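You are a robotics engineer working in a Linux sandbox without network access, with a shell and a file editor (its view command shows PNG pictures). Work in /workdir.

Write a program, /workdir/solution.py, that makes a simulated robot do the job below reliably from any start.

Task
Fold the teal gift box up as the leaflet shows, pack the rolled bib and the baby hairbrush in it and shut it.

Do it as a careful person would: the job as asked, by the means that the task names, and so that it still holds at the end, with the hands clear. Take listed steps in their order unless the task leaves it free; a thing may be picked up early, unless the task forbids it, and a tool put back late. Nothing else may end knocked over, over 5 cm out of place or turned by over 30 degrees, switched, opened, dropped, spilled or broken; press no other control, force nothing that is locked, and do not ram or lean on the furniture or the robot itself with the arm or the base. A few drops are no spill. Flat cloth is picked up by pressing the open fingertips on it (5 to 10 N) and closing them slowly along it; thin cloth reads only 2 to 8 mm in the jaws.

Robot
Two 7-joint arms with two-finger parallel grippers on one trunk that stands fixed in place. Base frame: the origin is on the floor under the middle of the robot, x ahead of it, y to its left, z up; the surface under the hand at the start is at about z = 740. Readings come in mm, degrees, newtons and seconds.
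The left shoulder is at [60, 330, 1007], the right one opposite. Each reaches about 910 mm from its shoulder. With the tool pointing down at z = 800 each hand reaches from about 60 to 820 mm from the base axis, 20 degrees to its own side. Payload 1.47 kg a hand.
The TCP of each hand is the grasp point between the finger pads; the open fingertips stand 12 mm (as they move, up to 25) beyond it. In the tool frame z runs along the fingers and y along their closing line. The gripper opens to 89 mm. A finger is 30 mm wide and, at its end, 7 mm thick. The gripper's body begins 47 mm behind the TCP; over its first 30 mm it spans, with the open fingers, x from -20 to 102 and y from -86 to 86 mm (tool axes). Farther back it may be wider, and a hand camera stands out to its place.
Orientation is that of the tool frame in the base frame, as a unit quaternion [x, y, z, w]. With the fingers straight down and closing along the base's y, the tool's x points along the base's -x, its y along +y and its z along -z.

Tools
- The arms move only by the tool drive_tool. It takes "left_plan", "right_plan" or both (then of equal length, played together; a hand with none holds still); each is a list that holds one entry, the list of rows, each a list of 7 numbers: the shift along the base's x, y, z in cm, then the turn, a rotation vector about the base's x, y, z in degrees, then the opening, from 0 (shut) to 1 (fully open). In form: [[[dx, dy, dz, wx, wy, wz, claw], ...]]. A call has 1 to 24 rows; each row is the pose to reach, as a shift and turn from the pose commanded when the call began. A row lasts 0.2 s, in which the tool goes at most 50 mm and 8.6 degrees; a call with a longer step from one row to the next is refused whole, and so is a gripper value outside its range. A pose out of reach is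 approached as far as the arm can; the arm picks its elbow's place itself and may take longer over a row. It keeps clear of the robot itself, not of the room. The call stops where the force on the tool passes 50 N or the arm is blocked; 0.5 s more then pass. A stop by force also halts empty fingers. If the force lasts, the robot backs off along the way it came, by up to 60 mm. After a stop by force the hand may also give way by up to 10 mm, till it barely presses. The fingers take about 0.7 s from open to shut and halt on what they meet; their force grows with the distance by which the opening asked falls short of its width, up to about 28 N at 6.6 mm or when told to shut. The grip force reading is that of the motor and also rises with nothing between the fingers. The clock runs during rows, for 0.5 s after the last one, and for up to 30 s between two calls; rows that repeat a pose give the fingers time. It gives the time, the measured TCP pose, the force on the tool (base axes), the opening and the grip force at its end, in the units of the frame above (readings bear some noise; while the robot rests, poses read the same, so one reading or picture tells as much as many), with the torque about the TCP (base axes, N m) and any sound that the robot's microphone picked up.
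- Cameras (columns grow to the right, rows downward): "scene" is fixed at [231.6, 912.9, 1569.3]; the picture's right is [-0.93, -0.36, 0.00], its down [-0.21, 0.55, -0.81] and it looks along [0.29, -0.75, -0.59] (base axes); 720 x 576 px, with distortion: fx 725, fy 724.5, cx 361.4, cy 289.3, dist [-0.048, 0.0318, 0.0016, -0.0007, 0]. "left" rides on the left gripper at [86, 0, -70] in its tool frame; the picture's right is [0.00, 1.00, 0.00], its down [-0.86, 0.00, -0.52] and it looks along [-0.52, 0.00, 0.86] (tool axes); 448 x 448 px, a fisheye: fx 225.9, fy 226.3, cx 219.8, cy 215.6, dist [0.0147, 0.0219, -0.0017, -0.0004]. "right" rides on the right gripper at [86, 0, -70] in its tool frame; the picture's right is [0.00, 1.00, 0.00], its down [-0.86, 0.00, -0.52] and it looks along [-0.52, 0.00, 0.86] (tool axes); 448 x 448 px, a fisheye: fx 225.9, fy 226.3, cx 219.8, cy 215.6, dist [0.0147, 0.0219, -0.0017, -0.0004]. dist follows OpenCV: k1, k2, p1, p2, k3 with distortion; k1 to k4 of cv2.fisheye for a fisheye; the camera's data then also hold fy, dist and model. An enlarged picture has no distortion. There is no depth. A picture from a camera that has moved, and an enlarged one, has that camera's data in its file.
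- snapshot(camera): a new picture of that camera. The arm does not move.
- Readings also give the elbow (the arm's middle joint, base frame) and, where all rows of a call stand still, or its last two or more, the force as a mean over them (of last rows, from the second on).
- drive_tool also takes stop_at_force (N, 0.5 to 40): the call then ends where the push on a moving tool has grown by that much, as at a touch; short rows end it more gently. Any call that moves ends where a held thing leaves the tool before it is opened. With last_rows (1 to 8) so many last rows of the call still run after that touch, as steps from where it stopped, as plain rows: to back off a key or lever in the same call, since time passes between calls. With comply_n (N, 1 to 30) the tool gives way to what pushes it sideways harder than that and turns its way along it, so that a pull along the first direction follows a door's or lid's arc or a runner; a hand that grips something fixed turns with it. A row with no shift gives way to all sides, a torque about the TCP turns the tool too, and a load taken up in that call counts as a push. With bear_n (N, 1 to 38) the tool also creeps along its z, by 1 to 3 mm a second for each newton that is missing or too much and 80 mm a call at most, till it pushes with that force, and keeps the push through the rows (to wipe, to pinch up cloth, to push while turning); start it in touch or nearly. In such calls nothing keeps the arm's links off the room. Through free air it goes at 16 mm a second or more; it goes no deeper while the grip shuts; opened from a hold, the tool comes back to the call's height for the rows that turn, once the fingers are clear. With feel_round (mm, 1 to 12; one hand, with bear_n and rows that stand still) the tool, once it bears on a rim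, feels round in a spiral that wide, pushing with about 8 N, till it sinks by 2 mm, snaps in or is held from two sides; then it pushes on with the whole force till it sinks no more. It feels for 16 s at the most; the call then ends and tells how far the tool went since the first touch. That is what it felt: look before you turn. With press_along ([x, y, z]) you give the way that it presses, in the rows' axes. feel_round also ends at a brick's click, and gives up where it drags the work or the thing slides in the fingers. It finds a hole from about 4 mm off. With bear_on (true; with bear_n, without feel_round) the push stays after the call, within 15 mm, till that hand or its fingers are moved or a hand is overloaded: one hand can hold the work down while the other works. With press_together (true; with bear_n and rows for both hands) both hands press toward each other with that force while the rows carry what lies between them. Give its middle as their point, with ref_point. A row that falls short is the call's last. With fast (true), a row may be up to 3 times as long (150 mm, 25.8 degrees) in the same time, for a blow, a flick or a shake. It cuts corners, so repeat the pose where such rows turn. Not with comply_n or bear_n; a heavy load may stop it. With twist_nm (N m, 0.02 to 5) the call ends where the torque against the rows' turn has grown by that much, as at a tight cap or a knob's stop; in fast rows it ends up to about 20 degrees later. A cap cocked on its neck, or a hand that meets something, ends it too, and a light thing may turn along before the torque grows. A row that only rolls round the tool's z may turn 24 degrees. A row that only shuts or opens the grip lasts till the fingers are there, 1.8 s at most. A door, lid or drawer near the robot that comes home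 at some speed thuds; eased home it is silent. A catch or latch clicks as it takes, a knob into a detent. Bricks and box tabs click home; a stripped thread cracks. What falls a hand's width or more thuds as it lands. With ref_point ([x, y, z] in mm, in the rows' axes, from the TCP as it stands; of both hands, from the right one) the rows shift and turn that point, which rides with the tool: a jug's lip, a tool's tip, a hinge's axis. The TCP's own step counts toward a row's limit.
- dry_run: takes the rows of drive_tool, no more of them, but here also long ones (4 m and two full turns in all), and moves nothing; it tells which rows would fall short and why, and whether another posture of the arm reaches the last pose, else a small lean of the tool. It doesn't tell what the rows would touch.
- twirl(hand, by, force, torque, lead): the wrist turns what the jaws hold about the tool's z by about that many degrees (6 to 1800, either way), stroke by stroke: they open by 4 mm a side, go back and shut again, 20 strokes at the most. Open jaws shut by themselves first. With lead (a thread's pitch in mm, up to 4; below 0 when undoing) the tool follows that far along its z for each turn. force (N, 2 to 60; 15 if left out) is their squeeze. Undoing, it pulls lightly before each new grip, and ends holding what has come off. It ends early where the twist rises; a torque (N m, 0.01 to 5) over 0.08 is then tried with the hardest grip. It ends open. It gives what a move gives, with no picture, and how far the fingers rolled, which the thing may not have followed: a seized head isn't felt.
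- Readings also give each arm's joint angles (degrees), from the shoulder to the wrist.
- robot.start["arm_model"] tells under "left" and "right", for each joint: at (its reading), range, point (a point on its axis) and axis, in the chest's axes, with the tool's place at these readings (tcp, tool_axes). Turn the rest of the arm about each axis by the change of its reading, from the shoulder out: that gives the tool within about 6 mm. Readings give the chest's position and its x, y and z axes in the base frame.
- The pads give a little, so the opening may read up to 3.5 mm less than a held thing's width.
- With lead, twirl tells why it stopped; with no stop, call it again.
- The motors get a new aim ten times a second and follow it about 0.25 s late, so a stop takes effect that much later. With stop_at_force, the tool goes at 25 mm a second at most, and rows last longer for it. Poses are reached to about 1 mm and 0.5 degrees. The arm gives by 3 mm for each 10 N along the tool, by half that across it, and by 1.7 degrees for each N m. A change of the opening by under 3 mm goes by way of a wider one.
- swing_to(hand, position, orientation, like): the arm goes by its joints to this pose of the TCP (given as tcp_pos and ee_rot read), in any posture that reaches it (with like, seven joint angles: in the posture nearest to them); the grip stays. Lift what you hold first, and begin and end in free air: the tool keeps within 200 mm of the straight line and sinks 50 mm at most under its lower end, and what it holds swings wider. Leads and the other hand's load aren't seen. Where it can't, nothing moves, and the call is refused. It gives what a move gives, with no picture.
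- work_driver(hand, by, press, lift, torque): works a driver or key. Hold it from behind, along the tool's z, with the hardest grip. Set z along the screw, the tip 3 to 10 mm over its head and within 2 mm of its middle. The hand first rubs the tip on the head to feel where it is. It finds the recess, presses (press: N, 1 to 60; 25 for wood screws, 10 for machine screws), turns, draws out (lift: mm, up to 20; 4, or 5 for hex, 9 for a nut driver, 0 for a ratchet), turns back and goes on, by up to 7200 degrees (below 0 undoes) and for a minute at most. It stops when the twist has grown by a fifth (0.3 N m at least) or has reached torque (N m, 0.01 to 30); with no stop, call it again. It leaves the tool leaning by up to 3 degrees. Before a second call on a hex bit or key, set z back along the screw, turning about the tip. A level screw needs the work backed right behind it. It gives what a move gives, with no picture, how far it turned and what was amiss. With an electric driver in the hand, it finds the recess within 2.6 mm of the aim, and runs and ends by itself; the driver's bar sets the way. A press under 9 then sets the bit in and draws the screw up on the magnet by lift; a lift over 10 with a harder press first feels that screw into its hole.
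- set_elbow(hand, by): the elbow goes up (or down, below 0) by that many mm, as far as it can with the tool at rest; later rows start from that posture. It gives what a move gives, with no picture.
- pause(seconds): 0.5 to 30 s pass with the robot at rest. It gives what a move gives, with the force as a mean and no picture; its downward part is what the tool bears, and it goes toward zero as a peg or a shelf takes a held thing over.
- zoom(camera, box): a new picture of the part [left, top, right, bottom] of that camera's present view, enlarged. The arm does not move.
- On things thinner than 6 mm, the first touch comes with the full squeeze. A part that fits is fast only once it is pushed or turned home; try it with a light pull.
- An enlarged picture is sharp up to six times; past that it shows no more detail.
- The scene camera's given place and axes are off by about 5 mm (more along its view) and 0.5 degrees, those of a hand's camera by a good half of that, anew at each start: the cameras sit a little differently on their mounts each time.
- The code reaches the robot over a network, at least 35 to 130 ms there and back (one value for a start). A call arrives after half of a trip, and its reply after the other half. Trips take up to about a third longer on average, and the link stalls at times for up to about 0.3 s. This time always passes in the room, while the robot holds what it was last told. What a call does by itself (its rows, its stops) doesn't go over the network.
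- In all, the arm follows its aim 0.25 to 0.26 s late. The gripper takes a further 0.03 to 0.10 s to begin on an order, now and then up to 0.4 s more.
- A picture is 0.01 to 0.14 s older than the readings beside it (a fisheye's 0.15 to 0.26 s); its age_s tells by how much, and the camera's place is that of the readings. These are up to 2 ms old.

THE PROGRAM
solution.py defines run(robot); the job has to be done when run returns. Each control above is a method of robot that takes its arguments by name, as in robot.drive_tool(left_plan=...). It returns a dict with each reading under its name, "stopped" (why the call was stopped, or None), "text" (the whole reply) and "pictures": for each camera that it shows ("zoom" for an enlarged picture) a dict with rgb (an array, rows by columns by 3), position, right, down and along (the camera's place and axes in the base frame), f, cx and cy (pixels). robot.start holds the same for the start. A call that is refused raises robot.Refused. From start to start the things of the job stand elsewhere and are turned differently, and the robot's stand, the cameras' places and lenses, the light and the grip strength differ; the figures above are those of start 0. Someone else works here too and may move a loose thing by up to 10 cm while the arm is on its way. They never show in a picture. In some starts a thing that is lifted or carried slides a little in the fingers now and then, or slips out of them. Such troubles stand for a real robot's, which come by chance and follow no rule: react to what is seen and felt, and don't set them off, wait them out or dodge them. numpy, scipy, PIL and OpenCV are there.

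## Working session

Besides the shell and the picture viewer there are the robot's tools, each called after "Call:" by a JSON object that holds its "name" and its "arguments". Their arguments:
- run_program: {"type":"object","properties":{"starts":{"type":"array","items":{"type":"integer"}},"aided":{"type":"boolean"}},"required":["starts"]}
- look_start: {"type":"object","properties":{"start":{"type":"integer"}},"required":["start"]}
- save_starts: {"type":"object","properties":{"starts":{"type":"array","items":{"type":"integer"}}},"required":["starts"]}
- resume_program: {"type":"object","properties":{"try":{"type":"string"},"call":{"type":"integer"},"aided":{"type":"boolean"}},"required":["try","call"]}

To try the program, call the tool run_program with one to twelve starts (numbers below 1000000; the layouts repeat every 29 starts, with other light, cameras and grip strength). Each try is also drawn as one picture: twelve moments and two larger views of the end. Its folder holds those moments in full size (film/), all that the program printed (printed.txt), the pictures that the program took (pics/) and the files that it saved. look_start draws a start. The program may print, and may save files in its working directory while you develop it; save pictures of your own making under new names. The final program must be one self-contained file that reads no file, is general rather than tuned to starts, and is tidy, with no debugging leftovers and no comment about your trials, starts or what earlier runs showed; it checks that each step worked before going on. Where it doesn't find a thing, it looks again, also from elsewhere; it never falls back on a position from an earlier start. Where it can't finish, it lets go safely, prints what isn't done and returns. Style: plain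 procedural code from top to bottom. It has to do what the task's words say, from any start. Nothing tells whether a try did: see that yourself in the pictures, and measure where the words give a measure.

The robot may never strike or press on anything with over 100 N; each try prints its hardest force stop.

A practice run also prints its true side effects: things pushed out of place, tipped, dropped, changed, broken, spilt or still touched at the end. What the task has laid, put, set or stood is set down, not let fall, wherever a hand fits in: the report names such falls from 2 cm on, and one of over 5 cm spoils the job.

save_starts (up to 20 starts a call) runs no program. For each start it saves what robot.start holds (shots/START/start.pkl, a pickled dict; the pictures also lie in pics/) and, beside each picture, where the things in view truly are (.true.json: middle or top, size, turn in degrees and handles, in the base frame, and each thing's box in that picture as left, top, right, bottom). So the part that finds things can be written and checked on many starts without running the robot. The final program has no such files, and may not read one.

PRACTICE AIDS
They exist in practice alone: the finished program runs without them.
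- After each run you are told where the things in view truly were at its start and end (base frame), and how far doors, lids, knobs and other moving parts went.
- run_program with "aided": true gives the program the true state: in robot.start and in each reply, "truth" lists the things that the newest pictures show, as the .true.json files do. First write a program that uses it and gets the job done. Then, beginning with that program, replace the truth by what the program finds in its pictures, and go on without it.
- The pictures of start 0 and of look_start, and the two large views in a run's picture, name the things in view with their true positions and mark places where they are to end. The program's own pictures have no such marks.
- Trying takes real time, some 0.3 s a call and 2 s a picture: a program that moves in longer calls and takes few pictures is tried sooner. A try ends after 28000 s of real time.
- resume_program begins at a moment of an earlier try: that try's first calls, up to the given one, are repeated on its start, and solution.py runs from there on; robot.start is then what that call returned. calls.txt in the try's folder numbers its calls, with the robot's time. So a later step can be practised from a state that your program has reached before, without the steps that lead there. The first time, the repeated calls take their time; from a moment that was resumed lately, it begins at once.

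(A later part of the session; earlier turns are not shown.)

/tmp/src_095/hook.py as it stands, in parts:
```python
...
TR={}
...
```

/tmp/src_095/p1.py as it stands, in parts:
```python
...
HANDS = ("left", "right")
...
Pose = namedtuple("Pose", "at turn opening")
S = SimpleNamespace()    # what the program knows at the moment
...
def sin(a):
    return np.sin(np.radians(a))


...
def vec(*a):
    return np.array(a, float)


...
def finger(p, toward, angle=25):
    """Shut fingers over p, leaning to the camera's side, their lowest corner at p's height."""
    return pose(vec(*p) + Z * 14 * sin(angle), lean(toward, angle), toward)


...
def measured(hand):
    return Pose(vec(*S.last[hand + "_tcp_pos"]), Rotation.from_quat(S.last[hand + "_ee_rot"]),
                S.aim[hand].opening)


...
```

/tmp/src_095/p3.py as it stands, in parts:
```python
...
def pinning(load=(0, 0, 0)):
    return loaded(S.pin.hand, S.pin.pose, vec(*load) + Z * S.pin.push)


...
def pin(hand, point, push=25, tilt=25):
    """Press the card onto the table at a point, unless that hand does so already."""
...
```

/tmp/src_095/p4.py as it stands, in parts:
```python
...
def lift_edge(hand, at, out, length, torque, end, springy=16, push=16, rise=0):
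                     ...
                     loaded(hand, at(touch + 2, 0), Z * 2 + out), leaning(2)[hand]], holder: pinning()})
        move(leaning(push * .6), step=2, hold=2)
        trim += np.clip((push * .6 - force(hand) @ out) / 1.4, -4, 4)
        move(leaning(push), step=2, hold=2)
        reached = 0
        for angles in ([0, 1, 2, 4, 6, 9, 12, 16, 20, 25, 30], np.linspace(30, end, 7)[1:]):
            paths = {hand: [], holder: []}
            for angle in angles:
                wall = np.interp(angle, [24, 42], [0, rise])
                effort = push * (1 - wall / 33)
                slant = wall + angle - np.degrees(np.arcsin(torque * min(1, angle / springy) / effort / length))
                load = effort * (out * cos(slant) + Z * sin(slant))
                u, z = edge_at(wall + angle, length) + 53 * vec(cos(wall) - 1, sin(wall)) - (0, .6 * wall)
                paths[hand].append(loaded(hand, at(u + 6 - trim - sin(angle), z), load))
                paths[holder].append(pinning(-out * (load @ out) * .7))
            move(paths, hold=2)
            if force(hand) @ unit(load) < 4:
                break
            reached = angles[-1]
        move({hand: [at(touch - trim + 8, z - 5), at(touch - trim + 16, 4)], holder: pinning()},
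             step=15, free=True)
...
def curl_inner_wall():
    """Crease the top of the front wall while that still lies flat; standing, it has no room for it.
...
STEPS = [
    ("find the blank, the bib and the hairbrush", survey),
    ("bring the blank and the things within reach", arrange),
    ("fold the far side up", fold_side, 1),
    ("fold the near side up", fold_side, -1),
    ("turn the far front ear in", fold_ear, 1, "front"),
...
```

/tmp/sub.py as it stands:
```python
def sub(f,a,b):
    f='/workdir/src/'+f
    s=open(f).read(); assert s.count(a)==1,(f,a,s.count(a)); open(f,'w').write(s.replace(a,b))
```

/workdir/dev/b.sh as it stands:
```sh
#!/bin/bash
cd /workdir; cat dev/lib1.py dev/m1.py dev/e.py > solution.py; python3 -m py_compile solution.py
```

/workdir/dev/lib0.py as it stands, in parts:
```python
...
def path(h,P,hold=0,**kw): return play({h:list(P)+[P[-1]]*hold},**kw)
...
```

View /workdir/runs/096_start141411/film.png

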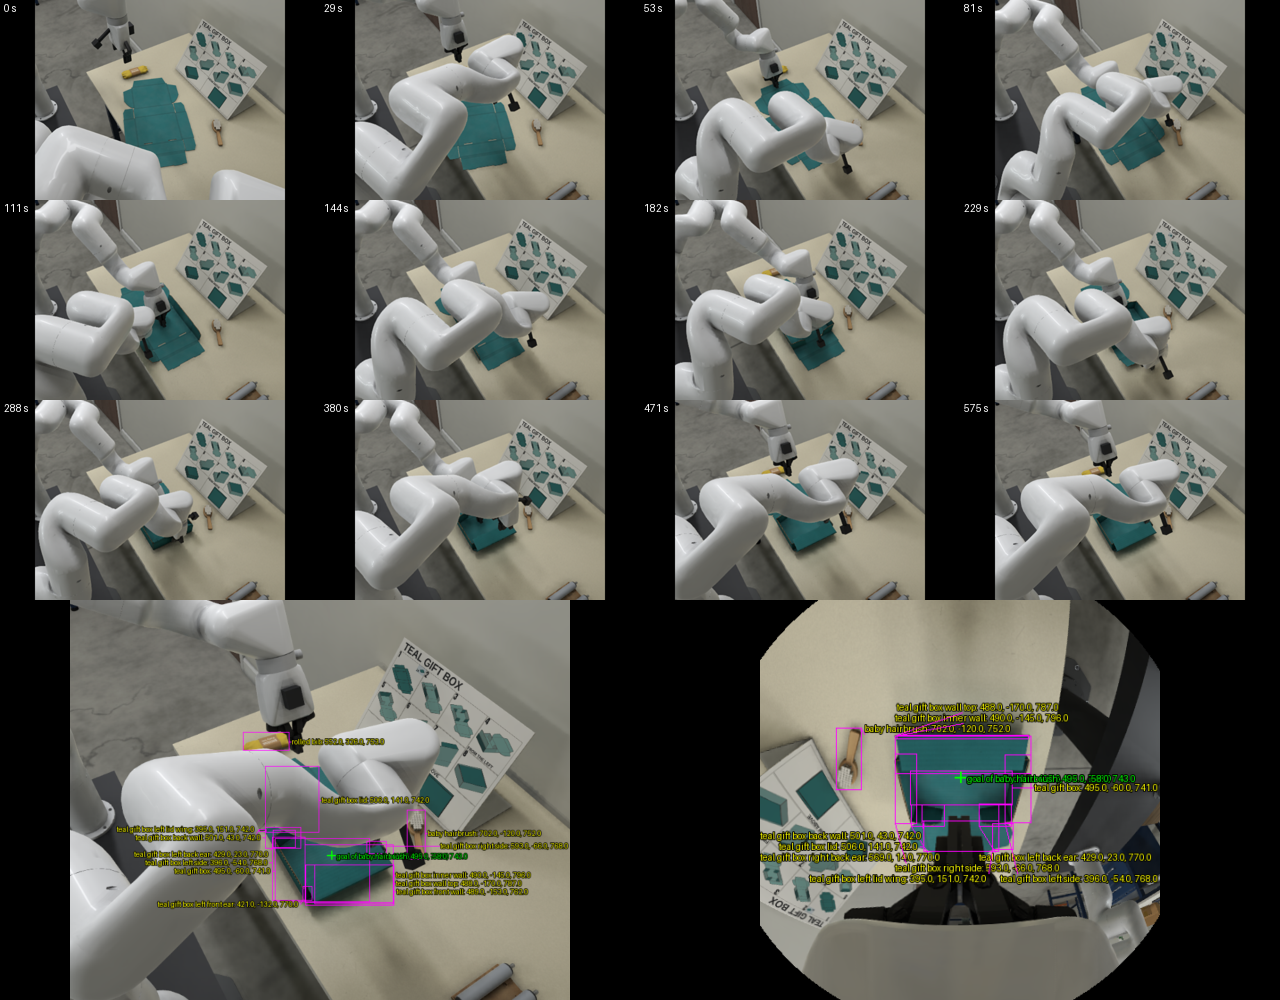

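```bash
cd /workdir; sed -n 1,175p runs/096_start141411/calls.txt | cut -c1-110 | awk 'NR>=118' ; cat rs.py; cat b.sh
```

```text
118 231.8 s drive_tool
119 234.4 s drive_tool
120 236.5 s drive_tool
121 238.5 s drive_tool
122 245.1 s pause
123 247.7 s drive_tool
124 250.5 s drive_tool
125 250.6 s snapshot
126 251.9 s drive_tool
127 255.5 s drive_tool
128 258.0 s drive_tool
129 259.6 s drive_tool
130 260.8 s drive_tool
131 263.6 s drive_tool
132 265.2 s drive_tool
133 266.5 s drive_tool
134 268.3 s drive_tool
135 269.9 s drive_tool
136 272.4 s drive_tool
137 273.4 s drive_tool
138 274.6 s drive_tool
139 276.0 s drive_tool
140 279.6 s drive_tool
141 281.5 s drive_tool
142 283.4 s drive_tool
143 284.6 s drive_tool
144 286.4 s drive_tool
145 288.0 s drive_tool
146 289.4 s drive_tool
147 290.6 s drive_tool
148 292.2 s drive_tool
149 294.1 s drive_tool
150 295.7 s drive_tool
151 296.9 s drive_tool
152 297.9 s drive_tool
153 301.6 s drive_tool
154 304.6 s drive_tool
155 305.8 s drive_tool
156 307.8 s drive_tool
157 307.9 s snapshot
158 309.5 s drive_tool
159 311.1 s drive_tool
160 314.3 s drive_tool
161 316.4 s drive_tool
162 317.8 s drive_tool
163 317.9 s snapshot
164 319.7 s drive_tool
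165 321.5 s drive_tool
166 322.9 s drive_tool
167 323.1 s snapshot
168 324.3 s drive_tool
169 327.9 s drive_tool
170 330.3 s drive_tool
171 332.6 s drive_tool
172 334.4 s drive_tool
173 335.8 s drive_tool
174 337.0 s drive_tool
175 338.2 s drive_tool
# usage: rs.py run_prefix step [last]  -> writes src/e.py for a resume, prints try & call
import sys,glob,base64,re,pickle,os
d=glob.glob('/workdir/runs/%s*'%sys.argv[1])[0];n=int(sys.argv[2]);last=int(sys.argv[3]) if len(sys.argv)>3 else 99
b=open(f'{d}/state{n}.pkl','rb').read()
open('/workdir/src/e.py','w').write('def run(robot): resume(robot,%r,%d,%d)\n'%(base64.b64encode(b).decode(),n,last))
t=float(re.search(r'== %d .*? t([\d.]+)'%n,open(d+'/log.txt').read()).group(1))
L=open(d+'/calls.txt').read().split('\n')
print(os.path.basename(d),t,*[l[:70] for l in L if any(abs(float(x)-t)<.45 for x in re.findall(r'\d+\.\d+',l)[:1])],sep='\n')
os.system('/workdir/b.sh')
#!/bin/bash
cd /workdir; cat src/p[0-9].py src/hook.py src/e.py > solution.py; python3 -m py_compile solution.py; date +%T
```

```bash
cd /workdir; cat src/hook.py; cat vb.sh lg.sh pv.sh
```

```text
import builtins, pickle, sys, traceback, base64
np.set_printoptions(precision=1, suppress=True, linewidth=200)
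def vlog(*a):
    with open('verbose.txt','a') as f: builtins.print(*a,file=f)
def log(*a):
    vlog(*a)
    with open('log.txt','a') as f: builtins.print(*a,file=f)
def print(*a): log('#',*a)
TR={}
def truth():
    for t in S.last.get('truth',[]) or []: TR[t['name'].replace('teal gift box ','')]=t
    return TR
def short(k): return k if k=='lid' else ''.join(w[0] for w in k.split())
def tname(k):
    n,f=('left','right') if S.side>0 else ('right','left')
    return k.replace('near',n).replace('far',f).replace('wing','lid wing').replace('flap','lid flap')
def tstate():
    T=truth();b=T.get('teal gift box')
    if not b: return ''
    return '|box %.0f %.0f %.0f y%.1f t%.0f '%(*to_box(b['centre']),(b['yaw']-S.place[2]+90)%180-90,b['tilt'])+' '.join('%s=%.0f'%(short(k),T[tname(k)]['now']) for k in PANELS if tname(k) in T and abs(T[tname(k)].get('now',0))>1.5)
_drive=drive
def drive(rows,options):
    try: return _drive(rows,options)
    finally:
        for l in S.last['text'].split('\n'):
            if 'reach' in l: log('   !',l[:5],l[-110:])
            elif 'hear' in l: log('   !',l[:130])
            elif ('stopped' in l and 'as was asked' not in l): (vlog if 'left the tool' in l else log)('   !',l[:130])
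        if 'blocked' in S.last['text']: vlog(S.last['text'])
        f=sys._getframe(2)
        if f.f_code.co_name in('travel','push_lid','tip_tray'): f=f.f_back
        s='%s:%d t%.0f'%(f.f_code.co_name,f.f_lineno,S.last['time_s'])
        for h in (S.F,S.L):
            s+='|%s %.1f %.1f %.1f F %.0f %.0f %.0f'%('F' if h==S.F else 'L',*fingertip(h),*force(h))+(' w%.1f'%width(h) if width(h)>1 else '')
        if S.held:
            t=truth().get({'bib':'rolled bib','brush':'baby hairbrush'}[S.held.name])
            if t: s+='|held %.0f %.0f %.0f t%.0f g%.0f'%(*to_box(t['centre']),t['tilt'],S.last[S.held.hand+'_grip_force'])
        vlog(s,tstate())
        with open('joints.txt','a') as jf: builtins.print(s.split('|')[0],'n',max(map(len,rows.values())),*['%s %s el %s aim-meas %s'%(h[0],np.round(S.last[h+'_joint angles']).astype(int),np.round(S.last[h+'_elbow']).astype(int),S.aim[h].at-measured(h).at) for h in rows],file=jf)
def look(hand):
    r=S.robot.snapshot(camera=hand);S.last['truth']=r.get('truth',[]);truth()
    S.npic=getattr(S,'npic',0)+1
    return make_view(hand,r['pictures'][hand],S.last)
_fit=fit_box
def fit_box(views,loose=(),calibrate=False):
    n=_fit(views,loose,calibrate);T=truth();b=T.get('teal gift box')
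    f=sys._getframe(1)
    while f.f_code.co_name in('see_box','inspect','overview'): f=f.f_back
    s='  see(%s) t%.0f %s n%d mis %s'%(f.f_code.co_name,S.last['time_s'],S.place,n,' '.join('%.0f/%.0f'%tuple(mismatch(v,S.folds)[::2]) for v in views))
    if b: s+=' err %.1f %.1f y%.1f'%(*-to_box(b['centre'])[:2],-((b['yaw']-S.place[2]+90)%180-90))
    log(s,' '.join('%s=%.0f'%(short(k),S.folds[k])+('/%.0f'%T[tname(k)]['now'] if tname(k) in T else '/%.0f'%b['tilt'] if b and k=='base' else '') for k in loose))
    return n
_ft=find_thing;SC=[]
def find_thing(name,views,near,rest):
    r=_ft(name,views,near,rest);SC.append('%.2f'%r[1]);return r
_ss=see_fallen
def see_fallen(name,views):
    SC.clear();_ss(name,views);log('  slope',name,S.fallen[name],S.things[name],*SC)
_st=see_thing
def see_thing(name,views,near=None):
    SC.clear();ok=_st(name,views,near);t=truth().get({'bib':'rolled bib','brush':'baby hairbrush'}[name]);p=S.things.get(name)
    log('  find',name,ok,p,S.fallen.get(name,''),*SC[:7],*([] if t is None or p is None else ['err',p[:2]-t['centre'][:2],'%.0f'%((p[2]-t['yaw']+90)%180-90),'tilt %.0f'%t['tilt']]))
    return ok
_lg=lid_gap
def lid_gap():
    g=_lg();log('  lid gap',g,S.folds['back wall'],S.folds['lid'],tstate());return g
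_cp=choose_place
def choose_place():
    r=_cp();log('  choose',*r,'edge',S.edge[0],S.edge[1].round(3),len(S.clutter));return r
_att=attempt
def attempt(what,step,arguments):
    n=[e[0] for e in STEPS].index(what)
    st={k:v for k,v in vars(S).items() if k not in('robot','last')};st['start']={k:S.robot.start[k] for k in('arm_model','chest axes','chest position')}
    st['aim']={h:tuple(p) for h,p in S.aim.items()}
    if S.pin: st['pin']=SimpleNamespace(**{**vars(S.pin),'pose':tuple(S.pin.pose)})
    pickle.dump((S.last['time_s'],st,TR),open('state%d.pkl'%n,'wb'))
    log('==',n,what,'t%.1f'%S.last['time_s'],tstate())
    try: return _att(what,step,arguments)
    except Exception: log(traceback.format_exc());return False
def resume(robot,blob,first,last=99):
    t,st,tr=pickle.loads(base64.b64decode(blob));TR.update(tr)
    S.locked=False;S.robot,S.last=robot,robot.start;robot.start.update(st.pop('start'));vars(S).update(st)
    S.aim={h:Pose(*p) for h,p in S.aim.items()}
    if not hasattr(S,'fallen'): S.fallen={}
    S.moved=[]
    if not hasattr(S,'bench'): S.bench=S.place.copy()
    if S.pin: S.pin.pose=Pose(*S.pin.pose)
    for what,step,*a in STEPS[first:last]:
        if not attempt(what,step,a): break
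    log('== end',tstate())
_run=run
def run(robot):
    _run(robot);log('== end t%.0f'%S.last['time_s'],tstate())
#!/bin/bash
# vb.sh RUN FROM TO : verbose lines between two times
awk -v a=$2 -v b=$3 '{if(match($0,/ t[0-9]+/)){t=substr($0,RSTART+2,RLENGTH-2)+0} if(t>=a&&t<=b&&$0!~/^(left|right|chest|time)/)print}' $(ls -d /workdir/runs/$1* | head -1)/verbose.txt | sed -E 's/; the commanded pose.*//; s/[nf][fb]e=(7[89]|8[0-2]|89|90) ?//g' | cut -c1-${4:-170}
#!/bin/bash
# lg.sh RUNGLOB : problems only
for d in /workdir/runs/$1*; do echo "### $(basename $d)"; awk '/^==/{h=$0; if($2=="end")print; next} /^#|!|choose|Traceback|Error|lid gap/{ if($0~/heard: click, click/)next; if(h!=""){print substr(h,1,50); h=""} print }' $d/log.txt | sed -E 's/; the commanded pose is now the measured one//; s/the commanded pose is now the me.*//' | cut -c1-170; done
#!/bin/bash
# pv.sh RUN n1 n2 ... -> tmp/a.png
cd /workdir; r=$1; shift; python3 - "$r" "$@" <<'PY'
import sys,glob
from PIL import Image
d=glob.glob('runs/%s*'%sys.argv[1])[0]
f=[glob.glob(f'{d}/pics/{n}_*.png')[0] for n in sys.argv[2:]]
im=Image.new('RGB',(448*len(f),360))
for i,p in enumerate(f): im.paste(Image.open(p),(i*448,0))
im.save('tmp/a.png')
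PY
```

```bash
cd /workdir; cat > src/e.py <<'E'
STEPS[:]=STEPS[:9]
E
./b.sh; for d in runs/093_*; do echo "## $d"; awk '/^== 8/{p=1} /^== 9/{p=0} p' $d/verbose.txt | grep -E '^(lift_edge|curl_inner)' | sed -E 's/\|L[^|]*//; s/ (ns|fs|[nf][fb]e)=[-0-9]+//g; s/\|box [^ ]+ [^ ]+ [^ ]+ y[^ ]+ t[0-9]+//' | cut -c1-100 | sed -n 5,11p; done
```

```text
09:22:59
## runs/093_start10
lift_edge:1134 t216|F -1.4 -192.8 32.3 F -0 -11 4 wt=18 iw=15
lift_edge:1134 t218|F -1.4 -164.6 53.2 F 1 -4 4 wt=54 iw=19
lift_edge:1138 t220|F -1.6 -216.2 3.7 F -1 1 0 wt=24 iw=6
curl_inner_wall:1247 t223|F 1.0 -179.5 39.3 F -0 -1 -0 fw=8 wt=36 iw=10
curl_inner_wall:1249 t225|F 1.6 -145.4 54.7 F -1 -4 0 fw=12 wt=62 iw=17
curl_inner_wall:1250 t227|F 1.4 -120.6 39.0 F 2 -1 3 fw=2 wt=110 iw=16
curl_inner_wall:1251 t229|F 0.1 -103.4 14.7 F 2 -1 3 wt=151 iw=15
## runs/093_start14
lift_edge:1134 t200|F -0.6 -194.1 30.5 F -1 -13 4 fw=3 wt=14 iw=14
lift_edge:1134 t202|F -0.4 -166.8 53.5 F 0 -4 4 wt=50 iw=19
lift_edge:1138 t204|F -0.4 -216.5 3.4 F 0 -0 -0 wt=22 iw=5
curl_inner_wall:1247 t207|F 0.6 -178.7 39.0 F 0 -1 -0 fw=9 wt=34 iw=10
curl_inner_wall:1249 t210|F 0.8 -145.3 54.2 F 1 -4 1 fw=13 wt=61 iw=17
curl_inner_wall:1250 t212|F 0.8 -121.0 38.9 F 1 -2 3 fw=3 wt=108 iw=16
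curl_inner_wall:1251 t214|F -0.1 -103.6 14.9 F 2 -2 2 wt=151 iw=15
## runs/093_start2
lift_edge:1134 t207|F -0.0 -192.7 31.9 F 2 -13 4 fw=3 wt=14 iw=14
lift_edge:1134 t209|F -0.9 -162.2 51.0 F -0 0 -0 wt=16
lift_edge:1138 t211|F -0.4 -216.1 3.7 F 0 -0 0 wt=16
curl_inner_wall:1247 t214|F 0.9 -180.8 39.3 F -0 -2 -0 fw=8 wt=33 iw=9
curl_inner_wall:1249 t217|F 1.3 -145.8 54.3 F 1 -2 1 fw=10 wt=65 iw=14
curl_inner_wall:1250 t219|F -0.1 -121.3 38.2 F 1 -2 1 wt=112 iw=12
curl_inner_wall:1251 t221|F -0.1 -103.1 15.4 F 1 -1 4 wt=153 iw=11
## runs/093_start20
lift_edge:1134 t217|F -0.8 -194.3 32.2 F -1 -11 4 fw=3 wt=15 iw=14
lift_edge:1134 t219|F -0.7 -167.2 54.0 F -1 -4 4 wt=51 iw=17
lift_edge:1138 t221|F -0.1 -217.9 4.3 F -1 -1 2 wt=22 iw=2
curl_inner_wall:1247 t224|F -0.2 -178.5 39.3 F 0 -1 0 fw=10 wt=37 iw=9
curl_inner_wall:1249 t227|F -0.3 -145.3 54.0 F -1 -4 2 fw=13 wt=64 iw=14
curl_inner_wall:1250 t229|F -0.3 -121.0 38.7 F 1 -2 1 fw=4 wt=111 iw=14
curl_inner_wall:1251 t231|F -1.1 -103.8 14.7 F -0 -3 2 wt=153 iw=13
## runs/093_start23
lift_edge:1134 t235|F -0.5 -191.2 32.3 F -3 -11 4 wt=18 iw=15
lift_edge:1134 t237|F -0.5 -163.9 54.0 F 2 -5 2 wt=54 iw=16
lift_edge:1138 t239|F 0.8 -216.4 4.7 F -1 0 -0 wt=24 iw=4
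curl_inner_wall:1247 t242|F -0.7 -179.3 39.4 F -0 -1 0 fw=8 wt=36 iw=8
curl_inner_wall:1249 t245|F 0.9 -145.0 52.7 F 1 -2 1 fw=10 wt=66 iw=14
curl_inner_wall:1250 t247|F -0.7 -120.4 37.1 F 1 -2 3 wt=112 iw=14
curl_inner_wall:1251 t249|F -1.6 -103.2 13.7 F 0 -3 2 wt=154 iw=13
## runs/093_start25
lift_edge:1134 t200|F 0.5 -193.1 31.9 F -1 -13 4 wt=19 iw=16
lift_edge:1134 t203|F 0.2 -166.9 54.1 F 1 -4 3 fw=2 wt=52 iw=16
lift_edge:1138 t205|F 0.3 -217.5 4.4 F -0 -0 0 wt=23 iw=3
curl_inner_wall:1247 t208|F 1.1 -179.0 39.7 F 1 -0 2 fw=10 wt=37 iw=8
curl_inner_wall:1249 t210|F 0.9 -145.6 55.2 F 1 -4 -0 fw=13 wt=63 iw=14
curl_inner_wall:1250 t212|F 0.4 -120.7 39.6 F 1 -3 2 fw=4 wt=111 iw=14
curl_inner_wall:1251 t214|F -0.4 -104.3 14.4 F 0 -1 2 wt=153 iw=12
## runs/093_start3
lift_edge:1134 t186|F -0.8 -193.8 32.7 F -0 -11 3 fw=4 wt=14 iw=14
lift_edge:1134 t188|F -1.5 -166.0 54.5 F 2 -4 4 fw=2 wt=53 iw=15
lift_edge:1138 t190|F -0.1 -216.9 5.0 F 0 -1 -1 wt=23 iw=2
curl_inner_wall:1247 t193|F 0.5 -179.4 39.6 F 0 -2 0 fw=10 wt=37 iw=7
curl_inner_wall:1249 t196|F -0.2 -145.2 54.4 F 1 -3 -0 fw=12 wt=66 iw=13
curl_inner_wall:1250 t197|F -0.2 -120.3 39.6 F 2 -2 1 fw=3 wt=112 iw=12
curl_inner_wall:1251 t199|F -1.1 -103.6 14.3 F 2 -1 3 wt=154 iw=11
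## runs/093_start4
lift_edge:1134 t238|F 1.0 -196.2 29.5 F -1 -14 4 fw=2 wt=14 iw=13
lift_edge:1134 t240|F -0.7 -168.5 50.8 F 1 -4 2 fw=5 wt=46 iw=17
lift_edge:1138 t242|F 0.5 -220.4 3.0 F -1 0 -0 wt=20 iw=4
curl_inner_wall:1247 t245|F 0.8 -177.3 39.1 F -0 -2 -2 fw=11 wt=36 iw=11
curl_inner_wall:1249 t248|F 0.4 -144.2 54.3 F -0 -4 1 fw=16 wt=61 iw=16
curl_inner_wall:1250 t250|F 0.2 -119.7 37.8 F -0 -3 2 fw=7 wt=113 iw=14
curl_inner_wall:1251 t252|F -0.8 -103.4 15.2 F 1 -3 4 wt=152 iw=13
## runs/093_start5
lift_edge:1134 t312|F 0.0 -193.0 32.3 F -1 -13 3 fw=3 wt=14 iw=14
lift_edge:1134 t314|F -1.5 -162.2 52.1 F -1 -0 0 wt=19
lift_edge:1138 t316|F 0.6 -216.6 4.3 F -1 1 0 wt=19
curl_inner_wall:1247 t319|F -0.7 -178.8 39.1 F -1 -1 -0 fw=10 wt=35 iw=9
curl_inner_wall:1249 t322|F -0.2 -145.1 54.1 F -1 -3 0 fw=13 wt=63 iw=15
curl_inner_wall:1250 t324|F -0.2 -120.3 38.2 F 1 -2 2 fw=3 wt=112 iw=13
curl_inner_wall:1251 t326|F -1.4 -103.7 14.1 F 1 -2 3 wt=154 iw=12
## runs/093_start7
lift_edge:1134 t207|F 0.9 -193.8 31.5 F -1 -14 4 fw=3 wt=15 iw=14
lift_edge:1134 t209|F 0.6 -165.8 53.2 F 0 -4 2 fw=3 wt=50 iw=16
lift_edge:1138 t211|F 0.9 -217.0 4.2 F 0 -0 -0 wt=22 iw=4
curl_inner_wall:1247 t214|F 0.2 -179.8 39.0 F -0 -1 -0 fw=9 wt=35 iw=8
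curl_inner_wall:1249 t216|F 0.3 -145.4 53.9 F -1 -4 1 fw=12 wt=64 iw=14
curl_inner_wall:1250 t218|F 0.2 -121.1 38.8 F 1 -3 2 fw=2 wt=110 iw=14
curl_inner_wall:1251 t220|F -1.2 -103.8 15.0 F -1 -1 2 wt=153 iw=13
```

Call:
{"name": "run_program", "arguments": {"starts": [141411], "aided": true}}

```text
start 141411: the program ran to its end; ended at 249 s after 125 calls; force stops 0; side effects: gift box is still touched; picture: runs/097_start141411/film.png
truly, at the start (base frame, mm): teal gift box middle [470.0, -46.0, 741.0], turned -22.0 degrees; rolled bib middle [552.0, 326.0, 753.0], turned 173.0 degrees; teal gift box inside top [470.0, -44.0, 743.0], turned -22.0 degrees; baby hairbrush middle [686.0, -206.0, 752.0], turned -120.0 degrees; teal gift box left lid wing middle [442.0, 186.0, 741.0], turned to 0.0 degrees (shut 90.0, open 0.0); thumb nut middle [425.0, -584.0, 748.0], turned 90.0 degrees; thumb nut middle [425.0, -646.0, 748.0], turned 90.0 degrees; teal gift box left back ear middle [394.0, 95.0, 741.0], turned to 0.0 degrees (shut 90.0, open 0.0); thumb nut middle [425.0, -522.0, 748.0], turned 90.0 degrees; teal gift box lid middle [545.0, 141.0, 741.0], turned to 0.0 degrees (shut 90.0, open 0.0); teal gift box back wall middle [508.0, 50.0, 741.0], turned to -0.0 degrees (shut 90.0, open 0.0); thumb nut middle [425.0, -460.0, 748.0], turned 90.0 degrees; teal gift box lid flap middle [580.0, 227.0, 741.0], turned to 0.0 degrees (shut 90.0, open 0.0); teal gift box left side middle [356.0, 0.0, 741.0], turned to 0.0 degrees (shut 90.0, open 0.0); plain roller middle [580.0, -588.0, 760.0], turned -90.0 degrees; brake roller middle [580.0, -648.0, 760.0], turned -90.0 degrees
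truly, at the end (base frame, mm): teal gift box middle [498.0, -57.0, 741.0], turned -2.0 degrees; rolled bib middle [552.0, 326.0, 753.0], turned 173.0 degrees; teal gift box inside top [498.0, -56.0, 743.0], turned -2.0 degrees; baby hairbrush middle [686.0, -206.0, 752.0], turned -120.0 degrees; teal gift box back wall middle [502.0, 46.0, 741.0], turned to 0.1 degrees (shut 90.0, open 0.0); teal gift box left back ear middle [428.0, 24.0, 773.0], turned to 80.0 degrees (shut 90.0, open 0.0); teal gift box right back ear middle [574.0, 18.0, 773.0], turned to 80.7 degrees (shut 90.0, open 0.0); teal gift box left side middle [397.0, -54.0, 768.0], turned to 80.0 degrees (shut 90.0, open 0.0); teal gift box right side middle [599.0, -61.0, 768.0], turned to 78.8 degrees (shut 90.0, open 0.0); teal gift box left front ear middle [422.0, -133.0, 773.0], turned to 80.7 degrees (shut 90.0, open 0.0); teal gift box right front ear middle [568.0, -139.0, 773.0], turned to 79.7 degrees (shut 90.0, open 0.0); teal gift box front wall middle [494.0, -161.0, 741.0], turned to -0.0 degrees (shut 90.0, open 0.0); teal gift box lid middle [505.0, 144.0, 742.0], turned to -0.1 degrees (shut 90.0, open 0.0); teal gift box inner wall middle [493.0, -184.0, 774.0], turned to 13.4 degrees (shut 90.0, open 0.0); teal gift box wall top middle [493.0, -187.0, 745.0], turned to 83.7 degrees (shut 90.0, open 0.0); teal gift box left lid wing middle [393.0, 151.0, 742.0], turned to 0.1 degrees (shut 90.0, open 0.0)
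truly, parts that move: teal gift box left lid wing turns from 90 (shut) to 0 (open) degrees: 0 at the start, 0 to 0.1 on the way, 0.1 at the end; teal gift box left back ear turns from 90 (shut) to 0 (open) degrees: 0 at the start, -12.6 to 141.2 on the way, 80 at the end; teal gift box lid turns from 90 (shut) to 0 (open) degrees: 0 at the start, -0.1 to 0 on the way, -0.1 at the end; teal gift box back wall turns from 90 (shut) to 0 (open) degrees: -0 at the start, -0 to 0.1 on the way, 0.1 at the end; teal gift box lid flap turns from 90 (shut) to 0 (open) degrees: 0 at the start, 0 to 0 on the way, 0 at the end; teal gift box left side turns from 90 (shut) to 0 (open) degrees: 0 at the start, 0 to 140.7 on the way, 80 at the end; teal gift box inner wall turns from 90 (shut) to 0 (open) degrees: -0 at the start, -0 to 29.6 on the way, 13.4 at the end; teal gift box wall top turns from 90 (shut) to 0 (open) degrees: -0 at the start, -0.1 to 142.6 on the way, 83.7 at the end
```

```bash
cd /workdir; for d in runs/097_*; do echo "## $d"; awk '/^== 8/{p=1} /^== 9/{p=0} p' $d/verbose.txt | sed -E 's/ (ns|fs|[nf][fb]e)=[-0-9]+//g' | cut -c1-170; done; sed -n 100,125p runs/096_start141411/calls.txt | tr '\n' ' '; echo;  sed -n 100,125p runs/097_start141411/calls.txt | tr '\n' ' '; echo; awk '/^== 8/{p=1} /^== 9/{p=0} p' runs/093_start7/verbose.txt | sed -E 's/ (ns|fs|[nf][fb]e)=[-0-9]+//g' | cut -c1-170
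```

```text
## runs/097_start141411
== 8 crease the top of the front wall t199.3 |box 0 1 1 y0.1 t0
unpin:1073 t201|F -0.8 -6.0 87.9 F -0 1 -0|L 0.7 69.6 221.2 F -0 -1 0 |box -1 0 1 y0.1 t0
pin:1082 t204|F -0.3 -5.7 88.0 F 0 1 0|L -0.7 36.1 115.1 F 0 1 -1 |box -1 0 1 y0.1 t0
pin:1082 t206|F 1.5 -39.7 219.6 F 0 -0 0|L -1.0 35.9 114.6 F -1 -0 -0 |box -1 0 1 y0.1 t0
inspect:1062 t207|F -0.9 -39.4 219.6 F 0 1 -0|L -0.9 35.9 114.7 F 0 0 0 |box -1 0 1 y0.1 t0
  see(pin) t207 [496.7 -59.1  -2.5] n620 mis 0/4066 err -0.2 -2.2 y-0.5/79/80
pin:1094 t209|F 0.6 -37.7 219.6 F 0 -0 0|L 0.2 34.5 11.2 F 0 -1 -0 |box 0 2 1 y0.5 t0
pin:1096 t211|F 0.2 -37.7 219.8 F 1 0 0|L -0.0 35.6 9.0 F 0 1 24 |box 1 1 1 y0.5 t0
inspect:1062 t212|F -0.1 -39.9 221.0 F -1 -0 -1|L -0.0 35.6 9.0 F 1 1 24 |box 1 1 1 y0.5 t0
  see(pin) t212 [496.9 -59.6  -2.5] n586 mis 2/3502 err -1.0 -1.6 y-0.5/79/80
lift_edge:1118 t215|F 0.7 -210.8 5.4 F -1 -1 -1|L -0.3 36.0 9.0 F 0 0 25 |box 1 2 1 y0.5 t0
lift_edge:1120 t217|F -0.6 -200.3 -0.0 F -0 -1 2|L -0.4 36.0 9.0 F 1 1 23 |box 1 2 1 y0.5 t0
lift_edge:1122 t219|F -0.7 -200.2 -0.0 F 1 -6 4|L -0.3 36.0 8.9 F 1 4 20 |box 1 2 1 y0.5 t0
lift_edge:1124 t220|F -0.7 -200.2 0.1 F -3 -13 4|L -0.2 35.9 8.8 F 1 8 23 |box 1 2 1 y0.5 t0
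lift_edge:1136 t224|F -0.9 -191.6 30.8 F -1 -13 4|L -0.2 36.1 8.8 F 0 7 24 |box 1 3 1 y0.5 t0 wt=17 iw=17
lift_edge:1136 t226|F -1.6 -165.3 52.8 F -0 -4 2|L -0.3 36.1 9.0 F 0 4 23 |box 1 3 1 y0.5 t0 fw=4 wt=37 iw=30
lift_edge:1140 t228|F -1.3 -216.2 4.1 F 1 -1 -1|L -0.4 36.2 9.0 F 1 -0 23 |box 1 3 1 y0.5 t0 wt=15 iw=11
curl_inner_wall:1252 t231|F 0.3 -178.6 38.7 F -1 -2 0|L -0.3 36.2 9.0 F 1 2 22 |box 1 3 1 y0.5 t0 fw=9 wt=26 iw=19
curl_inner_wall:1254 t234|F 0.9 -145.5 53.9 F -1 -3 1|L -0.3 36.1 9.0 F 2 2 21 |box 1 3 1 y0.5 t0 fw=12 wt=49 iw=29
curl_inner_wall:1255 t236|F 0.8 -120.1 38.2 F 1 -2 2|L -0.4 36.2 9.0 F -0 -0 24 |box 1 3 1 y0.5 t0 fw=2 wt=100 iw=27
curl_inner_wall:1256 t238|F 0.4 -103.3 15.5 F 0 -0 2|L -0.4 36.2 9.0 F 0 0 23 |box 1 3 1 y0.5 t0 wt=141 iw=26
curl_inner_wall:1258 t247|F 1.0 -169.9 92.9 F 1 0 -0|L -0.4 36.2 9.0 F -2 1 23 |box 1 3 1 y0.5 t0 wt=84 iw=13
inspect:1062 t249|F -0.4 -39.6 221.2 F -0 0 0|L -0.4 36.2 9.0 F 0 1 23 |box 1 3 1 y0.5 t0 wt=84 iw=13
  see(curl_inner_wall) t249 [497.  -59.   -2.4] n366 mis 2/2610 err -0.9 -2.1 y-0.4/79/80 wt=91/84
# The box is folded, packed and shut.
== end t249 |box 1 2 1 y0.4 t0 wt=84 iw=13
100 200.2 s drive_tool 101 200.3 s snapshot 102 202.2 s drive_tool 103 204.8 s drive_tool 104 206.8 s drive_tool 105 208.3 s drive_tool 106 208.4 s snapshot 107 210.2 s drive_tool 108 212.1 s drive_tool 109 213.5 s drive_tool 110 213.6 s snapshot 111 216.2 s drive_tool 112 218.0 s drive_tool 113 219.6 s drive_tool 114 221.2 s drive_tool 115 224.5 s drive_tool 116 226.7 s drive_tool 117 228.7 s drive_tool 118 231.8 s drive_tool 119 234.4 s drive_tool 120 236.5 s drive_tool 121 238.5 s drive_tool 122 245.1 s pause 123 247.7 s drive_tool 124 250.5 s drive_tool 125 250.6 s snapshot 
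100 199.3 s drive_tool 101 199.4 s snapshot 102 201.3 s drive_tool 103 203.9 s drive_tool 104 205.9 s drive_tool 105 207.3 s drive_tool 106 207.5 s snapshot 107 209.2 s drive_tool 108 211.1 s drive_tool 109 212.5 s drive_tool 110 212.6 s snapshot 111 215.2 s drive_tool 112 217.0 s drive_tool 113 218.7 s drive_tool 114 220.3 s drive_tool 115 223.5 s drive_tool 116 225.8 s drive_tool 117 227.9 s drive_tool 118 230.9 s drive_tool 119 233.6 s drive_tool 120 235.6 s drive_tool 121 237.6 s drive_tool 122 244.2 s pause 123 246.8 s drive_tool 124 248.8 s drive_tool 125 248.9 s snapshot 
== 8 crease the top of the front wall t183.7 |box -0 -0 1 y0.1 t0
unpin:1071 t186|F -2.2 -5.3 90.2 F -0 -0 -0|L -0.3 68.9 219.7 F -1 0 0 |box -1 -0 2 y0.1 t0
pin:1080 t188|F -1.8 -5.3 90.1 F -1 0 0|L -2.1 35.9 113.4 F 1 0 1 |box -1 -0 2 y0.1 t0
pin:1080 t190|F -0.8 -41.5 220.0 F 1 -1 0|L -2.2 35.8 113.3 F 0 -1 -1 |box -1 -0 2 y0.1 t0
inspect:1060 t191|F 0.5 -39.4 220.0 F -0 -0 -0|L -2.2 35.9 113.3 F -0 -0 0 |box -1 -0 2 y0.1 t0
  see(pin) t191 [496.7 -58.4  -2.4] n570 mis 0/3910 err -1.3 -0.4 y-0.4/81/81
pin:1092 t193|F 3.1 -38.5 220.0 F 0 -0 -0|L 2.0 34.5 14.7 F 0 -1 -1 |box 1 0 2 y0.4 t0
pin:1094 t195|F 2.8 -38.6 220.2 F 1 -0 1|L 0.3 34.8 9.0 F 1 -2 22 |box 1 0 1 y0.4 t0
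inspect:1060 t196|F -0.4 -39.3 220.3 F 1 -1 -0|L 0.3 34.8 9.0 F 0 -1 21 |box 1 0 1 y0.4 t0
  see(pin) t196 [496.5 -58.3  -2.3] n546 mis 3/3401 err -1.5 -0.4 y-0.3/81/81
lift_edge:1116 t199|F 0.5 -211.9 2.5 F 0 0 -0|L 0.5 34.7 9.0 F 2 -1 22 |box 1 0 1 y0.3 t0
lift_edge:1118 t201|F 1.1 -201.8 0.2 F -0 -5 4|L 0.4 34.7 9.0 F 0 -2 22 |box 1 0 1 y0.3 t0
lift_edge:1120 t202|F 1.0 -201.6 0.4 F -1 -9 2|L 0.4 34.8 8.9 F 1 2 22 |box 1 0 1 y0.3 t0
lift_edge:1122 t204|F 1.0 -201.5 0.4 F -1 -13 2|L 0.5 34.8 8.8 F 2 6 22 |box 1 0 1 y0.3 t0
lift_edge:1134 t207|F 0.9 -193.8 31.5 F -1 -14 4|L 0.4 35.2 8.8 F 0 6 22 |box 1 1 1 y0.3 t0 fw=3 wt=15 iw=14
lift_edge:1134 t209|F 0.6 -165.8 53.2 F 0 -4 2|L 0.3 35.2 8.9 F 2 1 22 |box 1 1 1 y0.3 t0 fw=3 wt=50 iw=16
lift_edge:1138 t211|F 0.9 -217.0 4.2 F 0 -0 -0|L 0.5 35.2 9.0 F 1 -1 23 |box 1 1 1 y0.3 t0 wt=22 iw=4
curl_inner_wall:1247 t214|F 0.2 -179.8 39.0 F -0 -1 -0|L 0.5 35.1 8.9 F 1 1 20 |box 1 1 1 y0.3 t0 fw=9 wt=35 iw=8
curl_inner_wall:1249 t216|F 0.3 -145.4 53.9 F -1 -4 1|L 0.5 35.2 8.9 F -1 1 21 |box 1 1 1 y0.3 t0 fw=12 wt=64 iw=14
curl_inner_wall:1250 t218|F 0.2 -121.1 38.8 F 1 -3 2|L 0.6 35.1 9.0 F -1 0 23 |box 1 1 1 y0.3 t0 fw=2 wt=110 iw=14
curl_inner_wall:1251 t220|F -1.2 -103.8 15.0 F -1 -1 2|L 0.6 35.2 9.0 F -1 0 24 |box 1 1 1 y0.3 t0 wt=153 iw=13
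curl_inner_wall:1253 t229|F 2.2 -171.6 96.6 F -0 1 -0|L 0.5 35.3 8.9 F -1 -0 23 |box 1 1 1 y0.3 t0 wt=91 iw=5
inspect:1060 t232|F -2.6 -38.7 218.1 F -0 -1 0|L 0.6 35.2 9.0 F -0 1 24 |box 1 1 1 y0.3 t0 wt=91 iw=5
  see(curl_inner_wall) t232 [496.8 -57.1  -2.2] n322 mis 5/2556 err -1.2 -0.1 y-0.2/81/81 wt=91/91
```

```bash
cd /workdir
cat > dev/race.py <<'E'
def setup(robot):
    t,st,tr=pickle.loads(base64.b64decode(BLOB));TR.update(tr)
    S.robot,S.last=robot,robot.start;robot.start.update(st.pop('start'));vars(S).update(st)
    S.aim={h:Pose(None,None,0) for h in HANDS};S.aim={h:measured(h) for h in HANDS}
    S.place=vec(496.9,-59.6,-2.5)+OFF
    S.pin=SimpleNamespace(hand=S.L,point=(0,35,3),push=25,pose=None)
    p=S.place;S.place=vec(496.7,-59.1,-2.5);S.pin.pose=finger((0,35,3),Y,25);S.aim[S.L]=pinning();S.place=p
    S.failures=0
E
cat > dev/mk.py <<'E'
import sys,base64,os
b=base64.b64encode(open('/workdir/runs/097_start141411/state8.pkl','rb').read()).decode()
open('/workdir/src/e.py','w').write('BLOB=%r\n'%b+open('/workdir/dev/race.py').read()+open(sys.argv[1]).read())
os.system('/workdir/b.sh')
E
cat > tmp/x1.py <<'E'
OFF=np.zeros(3)
_move=move
def move(targets,*a,**k):
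    if sys._getframe(1).f_code.co_name=='lift_edge' and len(targets.get(S.F,[]))==6 and k.get('hold')==2 and isinstance(targets[S.F],list):
        for i in range(6): _move({h:p[i] for h,p in targets.items()},hold=1)
        return
    return _move(targets,*a,**k)
def run(robot):
    setup(robot)
    curl_inner_wall()
E
python3 dev/mk.py tmp/x1.py
cat > rl.sh <<'E'
#!/bin/bash
d=$(ls -d /workdir/runs/* | tail -1); echo $d; sed -E 's/ (ns|fs|[nf][fb]e)=[-0-9/]+//g; s/\|L[^|]*//; s/^([a-z_]{4})[a-z_]*:/\1:/; s/ y[-0-9.]+ t0//' $d/verbose.txt | cut -c1-130
E
chmod +x rl.sh
```

```text
09:34:12
```

Call:
{"name": "resume_program", "arguments": {"try": "097_start141411", "call": 110, "aided": true}}

```text
start 141411: the program ran to its end; ended at 254 s after 20 calls; force stops 0; side effects: gift box is still touched; picture: runs/098_start141411/film.png
truly, at the start (base frame, mm): teal gift box middle [470.0, -46.0, 741.0], turned -22.0 degrees; rolled bib middle [552.0, 326.0, 753.0], turned 173.0 degrees; teal gift box inside top [470.0, -44.0, 743.0], turned -22.0 degrees; baby hairbrush middle [686.0, -206.0, 752.0], turned -120.0 degrees; teal gift box left lid wing middle [442.0, 186.0, 741.0], turned to 0.0 degrees (shut 90.0, open 0.0); thumb nut middle [425.0, -584.0, 748.0], turned 90.0 degrees; thumb nut middle [425.0, -646.0, 748.0], turned 90.0 degrees; teal gift box left back ear middle [394.0, 95.0, 741.0], turned to 0.0 degrees (shut 90.0, open 0.0); thumb nut middle [425.0, -522.0, 748.0], turned 90.0 degrees; teal gift box lid middle [545.0, 141.0, 741.0], turned to 0.0 degrees (shut 90.0, open 0.0); teal gift box back wall middle [508.0, 50.0, 741.0], turned to -0.0 degrees (shut 90.0, open 0.0); thumb nut middle [425.0, -460.0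, 748.0], turned 90.0 degrees; teal gift box lid flap middle [580.0, 227.0, 741.0], turned to 0.0 degrees (shut 90.0, open 0.0); teal gift box left side middle [356.0, 0.0, 741.0], turned to 0.0 degrees (shut 90.0, open 0.0); plain roller middle [580.0, -588.0, 760.0], turned -90.0 degrees; brake roller middle [580.0, -648.0, 760.0], turned -90.0 degrees
truly, at the end (base frame, mm): teal gift box middle [498.0, -57.0, 741.0], turned -2.0 degrees; rolled bib middle [552.0, 326.0, 753.0], turned 173.0 degrees; teal gift box inside top [498.0, -56.0, 743.0], turned -2.0 degrees; baby hairbrush middle [686.0, -206.0, 752.0], turned -120.0 degrees; teal gift box back wall middle [501.0, 46.0, 741.0], turned to 0.1 degrees (shut 90.0, open 0.0); teal gift box left back ear middle [428.0, 24.0, 773.0], turned to 80.0 degrees (shut 90.0, open 0.0); teal gift box right back ear middle [574.0, 18.0, 773.0], turned to 80.7 degrees (shut 90.0, open 0.0); teal gift box left side middle [397.0, -54.0, 768.0], turned to 80.0 degrees (shut 90.0, open 0.0); teal gift box right side middle [599.0, -61.0, 768.0], turned to 78.7 degrees (shut 90.0, open 0.0); teal gift box left front ear middle [422.0, -133.0, 773.0], turned to 80.7 degrees (shut 90.0, open 0.0); teal gift box right front ear middle [568.0, -139.0, 773.0], turned to 79.7 degrees (shut 90.0, open 0.0); teal gift box front wall middle [494.0, -161.0, 742.0], turned to -0.0 degrees (shut 90.0, open 0.0); teal gift box lid middle [505.0, 144.0, 742.0], turned to -0.1 degrees (shut 90.0, open 0.0); teal gift box inner wall middle [493.0, -184.0, 774.0], turned to 8.6 degrees (shut 90.0, open 0.0); teal gift box wall top middle [493.0, -187.0, 745.0], turned to 87.6 degrees (shut 90.0, open 0.0); teal gift box left lid wing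 middle [393.0, 151.0, 742.0], turned to 0.1 degrees (shut 90.0, open 0.0)
truly, parts that move: teal gift box left lid wing turns from 90 (shut) to 0 (open) degrees: 0 at the start, 0 to 0.1 on the way, 0.1 at the end; teal gift box left back ear turns from 90 (shut) to 0 (open) degrees: 0 at the start, -12.6 to 141.2 on the way, 80 at the end; teal gift box lid turns from 90 (shut) to 0 (open) degrees: 0 at the start, -0.1 to 0 on the way, -0.1 at the end; teal gift box back wall turns from 90 (shut) to 0 (open) degrees: -0 at the start, -0 to 0.1 on the way, 0.1 at the end; teal gift box lid flap turns from 90 (shut) to 0 (open) degrees: 0 at the start, 0 to 0 on the way, 0 at the end; teal gift box left side turns from 90 (shut) to 0 (open) degrees: 0 at the start, 0 to 140.7 on the way, 80 at the end; teal gift box inner wall turns from 90 (shut) to 0 (open) degrees: -0 at the start, -0 to 20.6 on the way, 8.6 at the end; teal gift box wall top turns from 90 (shut) to 0 (open) degrees: -0 at the start, -0.1 to 149 on the way, 87.6 at the end
```

```bash
cd /workdir; ./rl.sh
```

```text
/workdir/runs/098_start141411
move:1731 t215|F 0.9 -210.9 5.6 F -1 0 0|box 1 2 1
move:1731 t217|F -1.1 -200.4 0.2 F -0 -2 3|box 1 2 1
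move:1731 t219|F -1.2 -200.3 0.2 F -3 -8 5|box 1 2 1
move:1731 t220|F -1.1 -200.1 0.3 F -2 -13 5|box 1 2 1
move:1731 t223|F -1.1 -192.6 30.6 F -2 -15 4|box 1 2 1 wt=16 iw=15
move:1729 t224|F -1.1 -187.7 36.7 F -2 -9 5|box 1 2 1 wt=23 iw=19
move:1729 t225|F -1.2 -182.2 42.8 F -0 -9 4|box 1 2 1 wt=30 iw=20
move:1729 t226|F -1.1 -175.5 48.1 F -1 -6 3|box 1 2 1 wt=38 iw=21
move:1729 t227|F -0.6 -172.4 49.6 F -0 -5 3|box 1 2 1 wt=41 iw=21
move:1729 t228|F -0.7 -169.2 51.8 F 1 -5 4|box 1 3 1 wt=44 iw=21
move:1729 t229|F -1.0 -165.9 52.9 F -0 -4 3|box 1 3 1 wt=48 iw=20
move:1731 t232|F -1.3 -217.5 3.5 F 0 0 1|box 1 3 1 wt=20 iw=8
move:1731 t235|F 0.6 -178.1 39.2 F -1 -2 1|box 1 2 1 fw=9 wt=32 iw=13
move:1731 t237|F 1.5 -144.9 55.2 F 1 -3 1|box 1 2 1 fw=14 wt=57 iw=20
move:1731 t240|F 0.8 -120.2 38.9 F 1 -2 1|box 1 3 1 fw=2 wt=106 iw=19
move:1731 t242|F -0.1 -103.5 15.3 F 1 -2 4|box 1 3 1 wt=148 iw=17
move:1731 t251|F 1.1 -169.3 93.4 F -1 1 -1|box 1 3 1 wt=88 iw=9
move:1731 t254|F -1.6 -41.7 221.3 F 0 -0 0|box 1 3 1 wt=88 iw=9
  see(curl_inner_wall) t254 [496.9 -58.5  -2.3] n356 mis 2/2609 err -1.0 -1.6 y-0.3 wt=91/88
```

```bash
cd /workdir; python3 - <<'E'
import sys; sys.path.insert(0,'/tmp')
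exec(open('/tmp/sub.py').read())
sub('p4.py',"wall = np.interp(angle, [24, 42], [0, rise])","wall = np.interp(angle, RAMP, [0, rise])")
sub('p4.py',"- (0, .6 * wall)","- (0, LOW * wall)")
E
cat > tmp/x0.py <<'E'
_move=move
def move(targets,*a,**k):
    if sys._getframe(1).f_code.co_name=='lift_edge' and len(targets.get(S.F,[]))==6 and k.get('hold')==2 and isinstance(targets[S.F],list) and FINE:
        for i in range(6): _move({h:p[i] for h,p in targets.items()},hold=1)
        return
    if sys._getframe(1).f_code.co_name=='curl_inner_wall' and len(targets.get(S.F,[]))==3 and S.L in targets: raise SystemError
    return _move(targets,*a,**k)
def run(robot):
    setup(robot)
    try: curl_inner_wall()
    except SystemError: pass
E
(echo "OFF=np.zeros(3);RAMP=[18,38];LOW=.1;FINE=1"; cat tmp/x0.py) > tmp/x1.py; python3 dev/mk.py tmp/x1.py
```

```text
09:40:55
```

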